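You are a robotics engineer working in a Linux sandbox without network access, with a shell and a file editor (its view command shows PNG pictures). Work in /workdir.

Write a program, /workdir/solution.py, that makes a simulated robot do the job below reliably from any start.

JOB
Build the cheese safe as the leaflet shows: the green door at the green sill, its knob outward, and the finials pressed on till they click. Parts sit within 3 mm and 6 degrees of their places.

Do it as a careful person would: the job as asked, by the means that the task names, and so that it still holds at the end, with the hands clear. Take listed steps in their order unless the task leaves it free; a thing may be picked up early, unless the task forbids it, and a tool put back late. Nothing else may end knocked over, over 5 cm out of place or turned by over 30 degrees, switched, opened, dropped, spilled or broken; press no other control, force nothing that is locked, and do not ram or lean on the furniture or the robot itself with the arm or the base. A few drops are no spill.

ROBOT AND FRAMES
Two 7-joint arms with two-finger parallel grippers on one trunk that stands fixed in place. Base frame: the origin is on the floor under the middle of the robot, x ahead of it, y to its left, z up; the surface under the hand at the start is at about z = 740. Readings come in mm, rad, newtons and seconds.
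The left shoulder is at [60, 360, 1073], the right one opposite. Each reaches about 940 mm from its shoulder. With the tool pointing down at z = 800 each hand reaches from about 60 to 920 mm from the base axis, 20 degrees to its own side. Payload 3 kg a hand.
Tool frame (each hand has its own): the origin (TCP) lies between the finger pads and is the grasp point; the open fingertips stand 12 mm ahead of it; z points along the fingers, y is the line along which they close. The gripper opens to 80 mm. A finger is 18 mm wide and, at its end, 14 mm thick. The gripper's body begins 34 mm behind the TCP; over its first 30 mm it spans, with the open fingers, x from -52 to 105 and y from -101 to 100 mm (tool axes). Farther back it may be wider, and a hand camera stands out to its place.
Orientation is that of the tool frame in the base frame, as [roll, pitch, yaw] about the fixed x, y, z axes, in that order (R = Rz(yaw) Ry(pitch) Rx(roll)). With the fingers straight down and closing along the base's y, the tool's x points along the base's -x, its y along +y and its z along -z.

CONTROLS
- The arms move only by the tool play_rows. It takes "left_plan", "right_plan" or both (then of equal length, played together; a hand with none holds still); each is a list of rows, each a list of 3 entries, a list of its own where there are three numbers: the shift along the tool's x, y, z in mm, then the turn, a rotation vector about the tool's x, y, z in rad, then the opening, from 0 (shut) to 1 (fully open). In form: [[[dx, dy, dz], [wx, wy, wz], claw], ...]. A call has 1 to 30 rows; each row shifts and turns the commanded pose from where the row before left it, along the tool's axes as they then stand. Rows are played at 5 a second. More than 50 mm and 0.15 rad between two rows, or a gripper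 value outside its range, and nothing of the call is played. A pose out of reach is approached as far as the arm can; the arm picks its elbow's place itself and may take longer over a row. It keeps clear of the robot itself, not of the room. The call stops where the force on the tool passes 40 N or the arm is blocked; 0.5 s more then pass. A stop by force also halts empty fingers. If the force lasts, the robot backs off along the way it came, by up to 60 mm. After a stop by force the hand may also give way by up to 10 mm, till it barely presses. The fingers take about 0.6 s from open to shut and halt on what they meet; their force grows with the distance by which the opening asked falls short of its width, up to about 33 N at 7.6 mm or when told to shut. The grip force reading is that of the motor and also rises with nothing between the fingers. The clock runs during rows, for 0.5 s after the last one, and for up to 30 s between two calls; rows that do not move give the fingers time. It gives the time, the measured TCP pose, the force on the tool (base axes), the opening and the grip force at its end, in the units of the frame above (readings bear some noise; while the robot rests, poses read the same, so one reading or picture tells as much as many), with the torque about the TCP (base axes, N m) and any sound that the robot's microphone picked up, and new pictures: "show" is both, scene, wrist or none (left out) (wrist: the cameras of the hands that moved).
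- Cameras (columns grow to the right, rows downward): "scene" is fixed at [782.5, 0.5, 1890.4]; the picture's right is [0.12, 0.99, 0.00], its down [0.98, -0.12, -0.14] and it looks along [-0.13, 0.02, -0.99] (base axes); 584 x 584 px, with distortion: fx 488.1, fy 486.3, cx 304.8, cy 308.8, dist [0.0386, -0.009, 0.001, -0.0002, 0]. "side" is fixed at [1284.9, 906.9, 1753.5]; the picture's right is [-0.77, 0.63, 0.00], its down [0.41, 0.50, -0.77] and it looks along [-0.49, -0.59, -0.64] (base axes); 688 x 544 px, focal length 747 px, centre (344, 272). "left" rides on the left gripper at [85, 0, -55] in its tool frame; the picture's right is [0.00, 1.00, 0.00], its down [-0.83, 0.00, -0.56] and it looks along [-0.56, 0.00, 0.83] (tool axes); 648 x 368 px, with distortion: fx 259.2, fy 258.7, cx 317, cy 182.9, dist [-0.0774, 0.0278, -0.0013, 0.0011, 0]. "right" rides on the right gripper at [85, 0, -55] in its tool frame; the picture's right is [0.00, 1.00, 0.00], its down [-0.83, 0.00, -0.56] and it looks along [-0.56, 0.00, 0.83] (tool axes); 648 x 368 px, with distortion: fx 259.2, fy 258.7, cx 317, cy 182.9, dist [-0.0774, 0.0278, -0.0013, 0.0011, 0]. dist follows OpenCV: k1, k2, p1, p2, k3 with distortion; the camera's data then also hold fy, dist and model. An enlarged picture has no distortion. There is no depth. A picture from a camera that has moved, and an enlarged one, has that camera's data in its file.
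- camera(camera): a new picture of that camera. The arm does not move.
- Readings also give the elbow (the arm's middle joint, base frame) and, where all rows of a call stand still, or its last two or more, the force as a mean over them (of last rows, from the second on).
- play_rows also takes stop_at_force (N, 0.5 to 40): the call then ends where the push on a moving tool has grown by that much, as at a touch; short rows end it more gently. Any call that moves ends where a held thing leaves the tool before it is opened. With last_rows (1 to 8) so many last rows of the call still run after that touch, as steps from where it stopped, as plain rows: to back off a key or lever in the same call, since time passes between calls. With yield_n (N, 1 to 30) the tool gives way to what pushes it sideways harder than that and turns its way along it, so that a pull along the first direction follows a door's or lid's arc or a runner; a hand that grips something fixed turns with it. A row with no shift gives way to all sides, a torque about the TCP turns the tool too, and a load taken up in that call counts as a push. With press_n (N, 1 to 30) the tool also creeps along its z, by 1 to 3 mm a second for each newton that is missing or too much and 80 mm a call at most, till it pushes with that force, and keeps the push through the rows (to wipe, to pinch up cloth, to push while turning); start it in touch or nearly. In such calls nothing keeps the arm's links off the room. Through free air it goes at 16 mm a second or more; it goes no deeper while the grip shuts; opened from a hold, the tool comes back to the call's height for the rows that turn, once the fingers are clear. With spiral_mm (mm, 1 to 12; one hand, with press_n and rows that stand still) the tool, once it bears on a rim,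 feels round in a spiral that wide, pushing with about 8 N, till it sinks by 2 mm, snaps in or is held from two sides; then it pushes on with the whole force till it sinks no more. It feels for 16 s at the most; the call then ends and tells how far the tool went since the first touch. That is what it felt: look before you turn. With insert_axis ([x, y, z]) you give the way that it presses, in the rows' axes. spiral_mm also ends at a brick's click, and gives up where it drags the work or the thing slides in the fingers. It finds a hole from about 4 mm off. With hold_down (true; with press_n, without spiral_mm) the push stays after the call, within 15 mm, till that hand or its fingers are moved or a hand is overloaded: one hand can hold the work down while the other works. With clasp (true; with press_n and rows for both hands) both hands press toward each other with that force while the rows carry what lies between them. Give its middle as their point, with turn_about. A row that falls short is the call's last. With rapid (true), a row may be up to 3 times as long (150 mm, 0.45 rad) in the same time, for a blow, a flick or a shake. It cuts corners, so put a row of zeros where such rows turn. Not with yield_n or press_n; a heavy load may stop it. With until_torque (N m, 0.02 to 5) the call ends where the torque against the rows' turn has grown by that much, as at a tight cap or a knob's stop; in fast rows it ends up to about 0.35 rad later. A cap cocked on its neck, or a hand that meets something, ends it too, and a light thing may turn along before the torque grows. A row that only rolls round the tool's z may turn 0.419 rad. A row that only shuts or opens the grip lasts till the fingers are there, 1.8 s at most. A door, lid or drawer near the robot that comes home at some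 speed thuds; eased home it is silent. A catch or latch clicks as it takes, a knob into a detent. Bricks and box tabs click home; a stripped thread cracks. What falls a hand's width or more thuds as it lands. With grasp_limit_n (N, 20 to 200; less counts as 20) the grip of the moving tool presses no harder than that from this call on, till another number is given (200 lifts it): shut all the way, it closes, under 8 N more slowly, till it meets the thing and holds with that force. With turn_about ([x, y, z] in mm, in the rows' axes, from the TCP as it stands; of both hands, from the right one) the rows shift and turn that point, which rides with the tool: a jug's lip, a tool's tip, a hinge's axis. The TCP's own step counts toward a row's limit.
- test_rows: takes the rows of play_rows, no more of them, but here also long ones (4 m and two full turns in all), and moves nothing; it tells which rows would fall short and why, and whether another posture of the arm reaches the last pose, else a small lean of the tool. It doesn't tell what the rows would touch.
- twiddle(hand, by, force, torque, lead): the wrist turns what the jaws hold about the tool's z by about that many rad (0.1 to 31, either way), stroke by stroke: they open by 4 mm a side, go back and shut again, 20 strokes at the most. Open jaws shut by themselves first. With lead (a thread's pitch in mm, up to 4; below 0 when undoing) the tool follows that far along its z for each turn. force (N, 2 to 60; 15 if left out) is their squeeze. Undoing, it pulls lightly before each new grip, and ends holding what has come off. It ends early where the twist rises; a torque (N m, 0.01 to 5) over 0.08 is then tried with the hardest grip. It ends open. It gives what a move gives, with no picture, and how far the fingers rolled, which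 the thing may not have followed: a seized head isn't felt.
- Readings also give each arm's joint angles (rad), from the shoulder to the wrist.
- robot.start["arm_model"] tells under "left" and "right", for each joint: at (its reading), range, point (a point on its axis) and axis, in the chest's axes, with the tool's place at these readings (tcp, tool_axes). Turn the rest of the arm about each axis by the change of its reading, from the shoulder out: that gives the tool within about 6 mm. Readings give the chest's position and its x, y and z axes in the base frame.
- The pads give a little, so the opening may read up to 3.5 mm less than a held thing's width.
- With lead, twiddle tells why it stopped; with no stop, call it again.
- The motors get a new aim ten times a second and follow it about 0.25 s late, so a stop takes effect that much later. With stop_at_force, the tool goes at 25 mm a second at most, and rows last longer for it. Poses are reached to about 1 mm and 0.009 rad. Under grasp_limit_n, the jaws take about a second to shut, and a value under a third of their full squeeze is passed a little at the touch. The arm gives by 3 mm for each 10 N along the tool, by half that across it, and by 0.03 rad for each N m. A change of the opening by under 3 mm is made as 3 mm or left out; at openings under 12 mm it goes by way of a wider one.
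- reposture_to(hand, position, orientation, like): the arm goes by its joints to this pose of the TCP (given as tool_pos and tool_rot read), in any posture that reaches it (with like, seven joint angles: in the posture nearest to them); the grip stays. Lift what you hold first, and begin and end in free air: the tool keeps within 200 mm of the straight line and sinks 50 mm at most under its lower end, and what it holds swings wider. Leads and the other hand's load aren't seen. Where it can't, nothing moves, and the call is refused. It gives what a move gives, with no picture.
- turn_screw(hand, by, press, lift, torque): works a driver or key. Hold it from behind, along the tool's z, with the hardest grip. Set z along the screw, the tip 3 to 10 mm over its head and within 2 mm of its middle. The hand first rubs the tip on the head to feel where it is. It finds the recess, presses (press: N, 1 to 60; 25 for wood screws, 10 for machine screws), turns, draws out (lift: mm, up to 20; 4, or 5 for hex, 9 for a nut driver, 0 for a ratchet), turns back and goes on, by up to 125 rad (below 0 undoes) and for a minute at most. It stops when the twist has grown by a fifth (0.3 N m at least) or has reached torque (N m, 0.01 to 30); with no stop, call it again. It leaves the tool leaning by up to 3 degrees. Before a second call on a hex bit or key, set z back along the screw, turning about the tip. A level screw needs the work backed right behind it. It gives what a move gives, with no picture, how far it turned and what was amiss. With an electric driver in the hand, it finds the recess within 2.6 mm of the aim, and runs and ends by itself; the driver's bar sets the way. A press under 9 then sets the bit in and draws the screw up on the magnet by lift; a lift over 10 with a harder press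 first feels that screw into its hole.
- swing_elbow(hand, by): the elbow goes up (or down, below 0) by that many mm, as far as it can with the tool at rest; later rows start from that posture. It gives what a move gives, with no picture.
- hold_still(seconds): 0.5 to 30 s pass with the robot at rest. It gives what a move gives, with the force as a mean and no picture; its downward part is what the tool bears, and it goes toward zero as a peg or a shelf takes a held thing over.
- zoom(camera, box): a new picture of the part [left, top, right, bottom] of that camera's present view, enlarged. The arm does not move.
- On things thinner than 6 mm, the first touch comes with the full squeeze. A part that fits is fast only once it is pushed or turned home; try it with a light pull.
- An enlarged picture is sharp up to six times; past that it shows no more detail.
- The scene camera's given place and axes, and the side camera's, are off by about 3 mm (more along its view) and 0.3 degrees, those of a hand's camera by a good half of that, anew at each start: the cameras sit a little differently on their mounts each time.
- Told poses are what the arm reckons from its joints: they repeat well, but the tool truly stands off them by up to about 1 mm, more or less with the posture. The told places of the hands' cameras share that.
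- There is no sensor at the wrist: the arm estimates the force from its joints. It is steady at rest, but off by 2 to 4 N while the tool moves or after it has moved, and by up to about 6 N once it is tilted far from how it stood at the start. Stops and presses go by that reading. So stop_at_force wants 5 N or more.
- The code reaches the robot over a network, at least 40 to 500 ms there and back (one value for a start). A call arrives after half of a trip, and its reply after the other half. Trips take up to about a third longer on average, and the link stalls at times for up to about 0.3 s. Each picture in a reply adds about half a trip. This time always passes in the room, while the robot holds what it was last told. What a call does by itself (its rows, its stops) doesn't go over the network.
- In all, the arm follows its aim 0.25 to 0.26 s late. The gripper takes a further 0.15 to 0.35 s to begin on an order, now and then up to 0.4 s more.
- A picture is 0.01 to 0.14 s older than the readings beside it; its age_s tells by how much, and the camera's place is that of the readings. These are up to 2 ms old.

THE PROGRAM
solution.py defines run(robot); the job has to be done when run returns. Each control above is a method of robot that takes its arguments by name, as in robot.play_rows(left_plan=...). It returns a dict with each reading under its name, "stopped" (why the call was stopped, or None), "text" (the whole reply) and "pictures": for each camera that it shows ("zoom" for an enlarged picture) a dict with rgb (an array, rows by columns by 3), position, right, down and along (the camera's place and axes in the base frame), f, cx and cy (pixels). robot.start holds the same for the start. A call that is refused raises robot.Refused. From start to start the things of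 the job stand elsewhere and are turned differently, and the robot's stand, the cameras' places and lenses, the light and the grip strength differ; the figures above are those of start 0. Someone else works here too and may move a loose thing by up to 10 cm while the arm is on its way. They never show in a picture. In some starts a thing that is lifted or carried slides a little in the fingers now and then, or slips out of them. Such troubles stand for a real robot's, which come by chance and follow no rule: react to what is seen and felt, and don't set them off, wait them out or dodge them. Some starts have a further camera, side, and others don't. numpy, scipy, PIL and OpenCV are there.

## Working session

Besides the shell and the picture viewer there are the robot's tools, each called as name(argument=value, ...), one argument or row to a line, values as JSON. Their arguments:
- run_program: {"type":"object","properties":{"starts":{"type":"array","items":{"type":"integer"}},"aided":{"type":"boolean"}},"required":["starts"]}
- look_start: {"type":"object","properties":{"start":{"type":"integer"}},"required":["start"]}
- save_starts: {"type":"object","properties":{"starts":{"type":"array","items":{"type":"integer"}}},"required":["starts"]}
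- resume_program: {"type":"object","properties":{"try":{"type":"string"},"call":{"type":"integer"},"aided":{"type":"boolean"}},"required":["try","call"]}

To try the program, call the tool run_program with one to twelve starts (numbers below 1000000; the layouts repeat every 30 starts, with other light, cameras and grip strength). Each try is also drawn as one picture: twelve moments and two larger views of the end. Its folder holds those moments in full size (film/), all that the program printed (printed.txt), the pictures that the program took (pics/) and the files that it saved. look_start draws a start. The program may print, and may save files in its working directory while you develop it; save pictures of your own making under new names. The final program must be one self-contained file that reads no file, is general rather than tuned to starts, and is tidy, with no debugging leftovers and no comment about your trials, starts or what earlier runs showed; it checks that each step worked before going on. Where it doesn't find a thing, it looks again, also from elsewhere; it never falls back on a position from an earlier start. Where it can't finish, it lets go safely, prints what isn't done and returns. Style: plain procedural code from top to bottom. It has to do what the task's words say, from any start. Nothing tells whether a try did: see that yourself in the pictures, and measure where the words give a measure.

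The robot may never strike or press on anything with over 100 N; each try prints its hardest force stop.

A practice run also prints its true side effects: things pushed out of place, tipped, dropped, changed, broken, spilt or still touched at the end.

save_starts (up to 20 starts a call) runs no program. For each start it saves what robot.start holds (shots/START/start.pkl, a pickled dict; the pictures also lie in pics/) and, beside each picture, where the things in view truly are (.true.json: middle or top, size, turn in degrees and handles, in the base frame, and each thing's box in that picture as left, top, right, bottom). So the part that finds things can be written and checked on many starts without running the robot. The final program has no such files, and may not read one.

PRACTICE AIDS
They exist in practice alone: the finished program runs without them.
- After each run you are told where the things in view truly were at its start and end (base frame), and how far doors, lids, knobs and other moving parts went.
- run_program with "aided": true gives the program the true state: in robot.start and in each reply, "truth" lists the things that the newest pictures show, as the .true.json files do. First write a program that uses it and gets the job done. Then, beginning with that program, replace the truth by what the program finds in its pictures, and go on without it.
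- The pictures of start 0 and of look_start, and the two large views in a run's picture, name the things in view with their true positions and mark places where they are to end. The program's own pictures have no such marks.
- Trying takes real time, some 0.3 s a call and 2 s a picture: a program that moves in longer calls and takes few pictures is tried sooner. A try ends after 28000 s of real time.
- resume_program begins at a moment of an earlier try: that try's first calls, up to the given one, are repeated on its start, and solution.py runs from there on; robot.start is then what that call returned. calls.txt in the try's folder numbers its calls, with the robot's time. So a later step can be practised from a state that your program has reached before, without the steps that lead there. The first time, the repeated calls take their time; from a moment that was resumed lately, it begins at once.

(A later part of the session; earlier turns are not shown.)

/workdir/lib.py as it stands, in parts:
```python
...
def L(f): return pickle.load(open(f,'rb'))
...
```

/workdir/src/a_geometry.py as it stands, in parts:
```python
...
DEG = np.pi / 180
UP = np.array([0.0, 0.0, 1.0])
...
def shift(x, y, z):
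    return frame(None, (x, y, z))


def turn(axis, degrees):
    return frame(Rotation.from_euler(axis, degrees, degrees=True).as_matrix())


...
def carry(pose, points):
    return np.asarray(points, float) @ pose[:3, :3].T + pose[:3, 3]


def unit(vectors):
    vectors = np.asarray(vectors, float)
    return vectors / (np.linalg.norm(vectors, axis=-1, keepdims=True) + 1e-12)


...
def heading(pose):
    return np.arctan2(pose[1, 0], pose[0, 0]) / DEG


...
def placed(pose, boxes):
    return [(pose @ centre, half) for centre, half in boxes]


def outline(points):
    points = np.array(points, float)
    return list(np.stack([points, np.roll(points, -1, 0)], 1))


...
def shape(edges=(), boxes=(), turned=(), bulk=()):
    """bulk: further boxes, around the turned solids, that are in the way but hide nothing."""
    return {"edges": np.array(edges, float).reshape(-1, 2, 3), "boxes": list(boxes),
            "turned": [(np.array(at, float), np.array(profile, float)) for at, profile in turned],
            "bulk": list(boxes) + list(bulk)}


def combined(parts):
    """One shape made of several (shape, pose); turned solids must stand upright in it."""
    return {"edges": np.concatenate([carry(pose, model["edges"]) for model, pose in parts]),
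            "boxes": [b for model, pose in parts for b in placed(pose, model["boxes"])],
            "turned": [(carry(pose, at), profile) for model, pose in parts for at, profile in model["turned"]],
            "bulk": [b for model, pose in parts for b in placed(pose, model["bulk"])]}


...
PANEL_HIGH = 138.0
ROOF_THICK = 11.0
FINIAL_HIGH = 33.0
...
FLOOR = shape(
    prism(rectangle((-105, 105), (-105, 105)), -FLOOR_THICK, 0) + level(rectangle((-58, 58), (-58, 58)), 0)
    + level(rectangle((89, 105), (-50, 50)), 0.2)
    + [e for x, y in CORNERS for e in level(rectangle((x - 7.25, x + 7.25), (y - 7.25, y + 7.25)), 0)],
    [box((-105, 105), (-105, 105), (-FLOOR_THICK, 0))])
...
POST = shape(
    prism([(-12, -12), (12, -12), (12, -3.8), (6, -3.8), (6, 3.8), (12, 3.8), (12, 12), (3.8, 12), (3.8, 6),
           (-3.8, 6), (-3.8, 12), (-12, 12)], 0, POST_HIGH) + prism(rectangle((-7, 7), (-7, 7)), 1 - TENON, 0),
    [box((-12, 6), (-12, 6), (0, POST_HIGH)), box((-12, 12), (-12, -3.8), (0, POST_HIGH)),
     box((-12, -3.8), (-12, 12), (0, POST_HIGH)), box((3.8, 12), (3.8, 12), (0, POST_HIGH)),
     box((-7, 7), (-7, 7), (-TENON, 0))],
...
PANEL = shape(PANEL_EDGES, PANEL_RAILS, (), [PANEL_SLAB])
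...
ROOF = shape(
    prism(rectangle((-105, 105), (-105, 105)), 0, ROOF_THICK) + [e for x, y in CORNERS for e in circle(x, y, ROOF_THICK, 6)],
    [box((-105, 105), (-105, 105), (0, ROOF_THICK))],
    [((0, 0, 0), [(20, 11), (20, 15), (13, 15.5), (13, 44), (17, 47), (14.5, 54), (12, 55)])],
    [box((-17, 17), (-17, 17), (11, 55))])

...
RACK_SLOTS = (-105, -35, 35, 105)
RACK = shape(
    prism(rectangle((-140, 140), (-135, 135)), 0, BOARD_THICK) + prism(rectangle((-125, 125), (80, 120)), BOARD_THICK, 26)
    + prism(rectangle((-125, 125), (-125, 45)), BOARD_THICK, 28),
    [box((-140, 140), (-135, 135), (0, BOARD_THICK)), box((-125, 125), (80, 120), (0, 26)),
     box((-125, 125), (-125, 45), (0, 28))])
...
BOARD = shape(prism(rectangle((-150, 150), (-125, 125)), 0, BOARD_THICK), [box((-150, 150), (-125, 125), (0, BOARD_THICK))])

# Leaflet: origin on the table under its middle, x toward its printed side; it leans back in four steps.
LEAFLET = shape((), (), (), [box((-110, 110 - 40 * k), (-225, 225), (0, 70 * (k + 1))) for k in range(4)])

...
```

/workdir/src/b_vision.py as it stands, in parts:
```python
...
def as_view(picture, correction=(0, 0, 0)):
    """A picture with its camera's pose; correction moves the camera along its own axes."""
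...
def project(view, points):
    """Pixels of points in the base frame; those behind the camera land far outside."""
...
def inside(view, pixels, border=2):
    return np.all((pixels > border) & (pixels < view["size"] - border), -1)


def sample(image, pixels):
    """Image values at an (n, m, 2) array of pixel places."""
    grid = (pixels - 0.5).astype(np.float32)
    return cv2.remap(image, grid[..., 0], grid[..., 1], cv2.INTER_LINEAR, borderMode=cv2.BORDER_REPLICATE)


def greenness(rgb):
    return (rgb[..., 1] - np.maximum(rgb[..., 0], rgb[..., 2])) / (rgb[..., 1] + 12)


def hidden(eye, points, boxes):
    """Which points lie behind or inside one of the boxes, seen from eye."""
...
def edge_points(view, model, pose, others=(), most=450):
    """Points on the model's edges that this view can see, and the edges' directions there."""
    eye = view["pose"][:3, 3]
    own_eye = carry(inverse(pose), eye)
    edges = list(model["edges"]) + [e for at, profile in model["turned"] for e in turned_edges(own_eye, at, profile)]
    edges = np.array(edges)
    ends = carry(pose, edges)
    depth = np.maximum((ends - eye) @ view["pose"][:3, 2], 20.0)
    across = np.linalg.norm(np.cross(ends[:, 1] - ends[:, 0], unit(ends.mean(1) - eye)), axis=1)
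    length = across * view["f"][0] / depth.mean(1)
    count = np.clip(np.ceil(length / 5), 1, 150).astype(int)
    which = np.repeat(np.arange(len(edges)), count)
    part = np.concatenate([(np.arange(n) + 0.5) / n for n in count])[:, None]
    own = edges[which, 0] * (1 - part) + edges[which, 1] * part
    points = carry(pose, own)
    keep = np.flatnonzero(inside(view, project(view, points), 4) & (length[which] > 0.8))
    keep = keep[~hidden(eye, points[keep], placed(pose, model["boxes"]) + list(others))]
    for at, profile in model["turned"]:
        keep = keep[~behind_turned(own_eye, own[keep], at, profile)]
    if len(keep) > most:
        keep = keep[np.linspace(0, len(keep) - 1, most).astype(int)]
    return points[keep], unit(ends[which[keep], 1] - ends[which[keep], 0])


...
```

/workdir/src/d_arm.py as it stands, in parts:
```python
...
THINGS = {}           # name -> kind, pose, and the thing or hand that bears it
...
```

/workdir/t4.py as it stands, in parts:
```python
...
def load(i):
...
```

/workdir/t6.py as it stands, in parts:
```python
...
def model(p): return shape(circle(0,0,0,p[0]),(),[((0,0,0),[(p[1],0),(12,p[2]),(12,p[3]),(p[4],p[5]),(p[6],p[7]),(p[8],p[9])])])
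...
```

```bash
cd /workdir && python - <<'EOF'
p='src/a_geometry.py'; s=open(p).read()
s=s.replace("ROOF_THICK = 11.0","ROOF_THICK = 12.0").replace("[(20, 11), (20, 15), (13, 15.5),","[(20, 12), (20, 15), (13, 15.5),").replace("(-17, 17), (11, 55))","(-17, 17), (12, 55))")
s=s.replace('''# Leaflet: origin on the table under its middle, x toward its printed side; it leans back in four steps.
LEAFLET = shape((), (), (), [''','''# Leaflet: origin on the table under its middle, x toward its printed side; it leans back.
LEAFLET = shape(outline([(96, -210, 1), (96, 210, 1), (-38, 210, 265), (-38, -210, 265)]), (), (),
                [''')
open(p,'w').write(s)
p='src/b_vision.py'; s=open(p).read()
s=s.replace("+ list(others))]",'+ list(others) + view.get("hiders", []))]')
s=s.replace('''def greenness(rgb):
    return (rgb[..., 1] - np.maximum(rgb[..., 0], rgb[..., 2])) / (rgb[..., 1] + 12)
''','''def green(rgb):
    """How green each colour is, from 0 to 1."""
    return np.clip(10 * (rgb[..., 1] - np.maximum(rgb[..., 0], rgb[..., 2])) / (rgb[..., 1] + 12), 0, 1)


def white(rgb):
    return np.clip(5 * (rgb.min(-1) / (rgb.max(-1) + 20) - 0.5), 0, 1)
''')
open(p,'w').write(s)
EOF
cat > src/c_search.py <<'EOF'


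# ---------------------------------------------------------------- searching the table

CELL = 3.0
GRID = np.stack(np.meshgrid(np.arange(150, 1080, CELL), np.arange(-690, 690, CELL), indexing="ij"), -1)
RIM = 80              # cells of padding round the maps


def from_above(view, z):
    """The picture laid out on the level plane at z, and where it covers that plane."""
    pixels = project(view, np.dstack([GRID, np.full(GRID.shape[:2], z)]))
    return sample(view["rgb"], pixels), inside(view, pixels, 3)


def edge_maps(views, z):
    """For twelve directions: how well the views show an edge that runs that way, in the plane at z."""
    maps = np.zeros((12,) + GRID.shape[:2], np.float32)
    for view in views:
        rgb, seen = from_above(view, z)
        scale = (np.linalg.norm(rgb, axis=-1, keepdims=True) + 50) * 4
        gx, gy = (cv2.Sobel(rgb, cv2.CV_32F, dx, dy) / scale for dx, dy in ((0, 1), (1, 0)))
        xx, xy, yy = (gx * gx).sum(-1), (gx * gy).sum(-1), (gy * gy).sum(-1)
        for k in range(12):
            across = ((yy - xx) * np.cos(k * 30 * DEG) - 2 * xy * np.sin(k * 30 * DEG)) / (xx + yy + 0.07 ** 2)
            across = (np.maximum(across, 0) ** 2 * seen).astype(np.float32)
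            maps[k] += across - cv2.blur(across, (11, 11))
    return maps / len(views)


def colour_map(views, z, colour):
    return np.mean([colour(rgb) * seen for rgb, seen in (from_above(view, z) for view in views)], 0).astype(np.float32)


def peaks_of(score, count, spacing):
    score, cells = score.copy(), []
    for _ in range(count):
        cells.append(np.unravel_index(score.argmax(), score.shape))
        score[np.linalg.norm(GRID - GRID[cells[-1]], axis=-1) < spacing] = -np.inf
    return cells


def search(views, model, rest, yaws, marks=(), colour=green, count=4):
    """Where a thing may be that rests like rest, turned by one of the yaws: (score, pose), the likeliest first.
    marks are points on it that have the colour."""
    edges = carry(rest, model["edges"])
    edges = edges[np.abs(edges[:, 0, 2] - edges[:, 1, 2]) < 1]
    ways = edges[:, 1] - edges[:, 0]
    lengths = np.linalg.norm(ways, axis=1)
    places = np.linspace(0, lengths.sum(), 600, endpoint=False)
    which = np.searchsorted(np.cumsum(lengths), places, side="right")
    points = edges[which, 1] - unit(ways[which]) * (np.cumsum(lengths)[which] - places)[:, None]
    shown = np.flatnonzero(~hidden(9000 * UP, points + 2 * UP, [(pose, half + 1) for pose, half in placed(rest, model["boxes"])]))
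    shown = shown[np.linspace(0, len(shown) - 1, 110).astype(int)]
    points, angles = points[shown], np.arctan2(ways[which[shown], 1], ways[which[shown], 0]) / DEG
    marks = carry(rest, np.reshape(marks, (-1, 3)))
    edge_planes = {z: np.pad(edge_maps(views, z), ((0, 0), (RIM, RIM), (RIM, RIM))) for z in set(np.rint(points[:, 2] / 2) * 2)}
    mark_planes = {z: np.pad(colour_map(views, z, colour), RIM) for z in set(marks[:, 2])}
    rows, columns = GRID.shape[:2]
    best, best_yaw = np.full((rows, columns), -np.inf), np.zeros((rows, columns))
    for yaw in yaws:
        layers = [edge_planes[np.rint(p[2] / 2) * 2][int(np.rint((a + yaw) / 15)) % 12] for p, a in zip(points, angles)]
        layers += [mark_planes[p[2]] for p in marks]
        cells = np.rint(carry(turn("z", yaw), np.vstack([points, marks]))[:, :2] / CELL).astype(int) + RIM
        sums = np.zeros((2, rows, columns), np.float32)
        for k, (layer, (i, j)) in enumerate(zip(layers, cells)):
            sums[int(k >= len(points))] += layer[i:i + rows, j:j + columns]
        score = sums[0] / len(points) * (0.3 + sums[1] / len(marks) if len(marks) else 1)
        best_yaw[score > best] = yaw
        best = np.maximum(best, score)
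    return [(best[cell], shift(*GRID[cell], 0) @ turn("z", best_yaw[cell]) @ rest) for cell in peaks_of(best, count, 20)]
EOF
cat > t7.py <<'EOF'
from t4 import *
LOADED=combined([(RACK,np.eye(4))]+[(POST,shift(x,100,26)) for x in RACK_SLOTS]+[(PANEL,shift(x,-40,12)) for x in RACK_SLOTS])
jobs={'floor':(FLOOR,shift(0,0,764),range(0,360,3),[(97,y,0) for y in range(-44,45,11)],green),
'roof':(ROOF,shift(0,0,762),range(0,90,3),[(x,y,55) for x in (-7,7) for y in (-7,7)],green),
'rack':(LOADED,shift(0,0,740),range(0,360,3),[],green),
'board':(BOARD,shift(0,0,740),range(0,180,3),[],green),
'leaflet':(LEAFLET,shift(0,0,740),range(0,360,3),[(96-134*k,y,264*k) for k in (.1,.5,.9) for y in (-195,-100,0,100,195)],white)}
for i in map(int,sys.argv[1:]):
    load(i); s=L(f'shots/{i}/start.pkl'); views=[as_view(s['pictures'][c]) for c in ('scene','left','right')]; out=[]
    for n,(m,rest,yaws,marks,col) in jobs.items():
        t0=time.time(); c=search(views,m,rest,yaws,marks,col,3); T=THINGS[n]['pose']
        e=[np.linalg.norm(p[:2,3]-T[:2,3]) for _,p in c]; da=(heading(c[0][1])-heading(T)+180)%360-180
        out.append(f"{n} {e[0]:.0f}mm {da:.0f}d {c[0][0]:.2f}/{c[1][0]:.2f}"+('' if e[0]<(10 if n!='leaflet' else 45) else ' BAD'+str(np.round(e))))
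    print(i,' | '.join(out),round(time.time()-t0,1))
EOF
OMP_NUM_THREADS=1 python t7.py $(seq 0 14) > /tmp/a.txt & OMP_NUM_THREADS=1 python t7.py $(seq 15 29) > /tmp/b.txt; wait; cat /tmp/a.txt /tmp/b.txt
```

```text
0 floor 2mm 0d 0.23/0.10 | roof 1mm 90d 0.24/0.10 | rack 2mm 0d 0.16/0.12 | board 2mm -180d 0.33/0.24 | leaflet 11mm 3d 0.13/0.11 1.3
1 floor 4mm 0d 0.16/0.07 | roof 3mm 1d 0.17/0.09 | rack 2mm 0d 0.10/0.07 | board 4mm 1d 0.16/0.13 | leaflet 31mm -2d 0.09/0.08 1.0
2 floor 3mm 0d 0.13/0.05 | roof 2mm 0d 0.27/0.08 | rack 2mm 0d 0.11/0.08 | board 2mm 0d 0.30/0.19 | leaflet 44mm 0d 0.07/0.07 1.2
3 floor 2mm 0d 0.19/0.09 | roof 3mm 0d 0.27/0.08 | rack 2mm 0d 0.11/0.09 | board 3mm 0d 0.32/0.24 | leaflet 677mm -180d 0.18/0.18 BAD[677. 660. 651.] 1.3
4 floor 3mm -1d 0.14/0.06 | roof 2mm -1d 0.11/0.06 | rack 0mm 0d 0.09/0.08 | board 1mm -1d 0.21/0.19 | leaflet 795mm -1d 0.19/0.18 BAD[795. 813. 833.] 1.0
5 floor 1mm -1d 0.20/0.07 | roof 2mm -1d 0.30/0.11 | rack 2mm 0d 0.14/0.09 | board 2mm -1d 0.31/0.22 | leaflet 776mm -1d 0.11/0.11 BAD[776. 798. 755.] 1.0
6 floor 2mm -0d 0.20/0.08 | roof 1mm 0d 0.15/0.06 | rack 1mm 0d 0.13/0.08 | board 2mm 0d 0.20/0.16 | leaflet 42mm -3d 0.13/0.11 1.0
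7 floor 3mm 1d 0.09/0.05 | roof 12mm 0d 0.12/0.07 BAD[ 12.  23. 158.] | rack 15mm 0d 0.09/0.07 BAD[ 15.  72. 135.] | board 12mm 0d 0.22/0.19 BAD[12. 48.  9.] | leaflet 795mm 0d 0.11/0.11 BAD[795. 848. 735.] 1.3
8 floor 2mm -0d 0.23/0.08 | roof 2mm 0d 0.36/0.15 | rack 3mm 0d 0.13/0.09 | board 2mm 0d 0.33/0.21 | leaflet 831mm 0d 0.11/0.11 BAD[831. 737. 800.] 2.5
9 floor 4mm 2d 0.15/0.06 | roof 2mm 0d 0.34/0.12 | rack 1mm 0d 0.14/0.09 | board 2mm 0d 0.38/0.31 | leaflet 6mm 0d 0.10/0.09 1.7
10 floor 5mm -1d 0.18/0.07 | roof 2mm 0d 0.16/0.06 | rack 5mm 0d 0.10/0.09 | board 4mm 0d 0.21/0.17 | leaflet 813mm 0d 0.12/0.12 BAD[813. 832. 792.] 1.2
11 floor 1mm 1d 0.13/0.07 | roof 8mm 89d 0.11/0.05 | rack 144mm 0d 0.10/0.10 BAD[144.   4.  75.] | board 9mm 179d 0.21/0.17 | leaflet 819mm 2d 0.14/0.13 BAD[819. 805. 834.] 1.0
12 floor 2mm -1d 0.16/0.05 | roof 1mm 1d 0.21/0.08 | rack 20mm 0d 0.10/0.10 BAD[20.  1. 82.] | board 2mm 1d 0.25/0.18 | leaflet 35mm -2d 0.10/0.09 1.4
13 floor 1mm 0d 0.21/0.08 | roof 5mm 0d 0.07/0.05 | rack 1mm 0d 0.09/0.07 | board 6mm 0d 0.21/0.16 | leaflet 749mm 0d 0.12/0.12 BAD[749. 709. 662.] 1.6
14 floor 1mm 1d 0.16/0.06 | roof 1mm 0d 0.16/0.07 | rack 4mm 0d 0.11/0.09 | board 1mm 0d 0.23/0.18 | leaflet 697mm -180d 0.12/0.12 BAD[697. 659. 742.] 1.1
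15 floor 3mm 1d 0.14/0.05 | roof 4mm 0d 0.07/0.04 | rack 6mm 0d 0.13/0.09 | board 3mm 0d 0.18/0.16 | leaflet 738mm -180d 0.08/0.08 BAD[738. 704. 691.] 1.2
16 floor 3mm -2d 0.10/0.04 | roof 7mm 0d 0.13/0.04 | rack 1mm 0d 0.11/0.07 | board 4mm 0d 0.23/0.20 | leaflet 676mm -180d 0.06/0.06 BAD[676. 570. 702.] 1.0
17 floor 8mm -0d 0.15/0.06 | roof 12mm 0d 0.20/0.09 BAD[12.  9. 29.] | rack 283mm 90d 0.08/0.08 BAD[283.   2.  86.] | board 9mm 0d 0.27/0.17 | leaflet 803mm 0d 0.13/0.12 BAD[803. 765. 741.] 1.1
18 floor 3mm -0d 0.14/0.06 | roof 4mm 0d 0.17/0.05 | rack 5mm 0d 0.10/0.07 | board 4mm 0d 0.27/0.20 | leaflet 313mm -90d 0.07/0.07 BAD[313. 689. 704.] 1.0
19 floor 4mm 2d 0.14/0.05 | roof 2mm 0d 0.23/0.06 | rack 1mm 0d 0.14/0.11 | board 2mm 0d 0.36/0.29 | leaflet 707mm -180d 0.13/0.13 BAD[707. 757. 739.] 1.1
20 floor 4mm 1d 0.17/0.06 | roof 4mm 0d 0.08/0.04 | rack 4mm 0d 0.10/0.07 | board 5mm 0d 0.20/0.16 | leaflet 819mm -3d 0.11/0.10 BAD[819. 767. 626.] 1.2
21 floor 1mm -1d 0.11/0.05 | roof 4mm -1d 0.18/0.05 | rack 4mm 0d 0.10/0.07 | board 1mm -1d 0.26/0.20 | leaflet 688mm 179d 0.07/0.07 BAD[688. 652. 698.] 1.0
22 floor 6mm 1d 0.10/0.04 | roof 7mm 0d 0.14/0.06 | rack 4mm 0d 0.10/0.09 | board 10mm 0d 0.25/0.21 BAD[10. 11. 64.] | leaflet 724mm 0d 0.07/0.06 BAD[724. 744. 697.] 1.4
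23 floor 5mm -2d 0.12/0.05 | roof 2mm 0d 0.16/0.08 | rack 3mm 0d 0.13/0.10 | board 2mm 0d 0.22/0.17 | leaflet 888mm -90d 0.10/0.10 BAD[888. 849. 875.] 2.1
24 floor 1mm 1d 0.18/0.08 | roof 2mm -1d 0.14/0.05 | rack 2mm 0d 0.11/0.08 | board 2mm -1d 0.26/0.20 | leaflet 798mm -1d 0.13/0.13 BAD[798. 774. 759.] 2.2
25 floor 0mm 1d 0.15/0.06 | roof 3mm 0d 0.19/0.07 | rack 6mm 0d 0.10/0.10 | board 6mm 0d 0.24/0.16 | leaflet 191mm -180d 0.09/0.09 BAD[191. 195. 206.] 1.2
26 floor 1mm 0d 0.18/0.09 | roof 5mm 0d 0.17/0.11 | rack 9mm 0d 0.10/0.08 | board 2mm 0d 0.30/0.22 | leaflet 776mm 0d 0.21/0.21 BAD[776. 751. 792.] 1.0
27 floor 5mm -0d 0.11/0.06 | roof 9mm 0d 0.17/0.08 | rack 5mm 0d 0.09/0.08 | board 2mm 0d 0.22/0.20 | leaflet 12mm 0d 0.07/0.07 1.4
28 floor 1mm 0d 0.17/0.07 | roof 8mm 0d 0.19/0.07 | rack 1mm 0d 0.11/0.09 | board 8mm 0d 0.25/0.17 | leaflet 17mm 0d 0.12/0.10 1.0
29 floor 5mm -0d 0.12/0.04 | roof 4mm 179d 0.18/0.05 | rack 5mm 0d 0.10/0.07 | board 5mm 179d 0.24/0.20 | leaflet 457mm -1d 0.09/0.09 BAD[457. 436. 441.] 1.0
```

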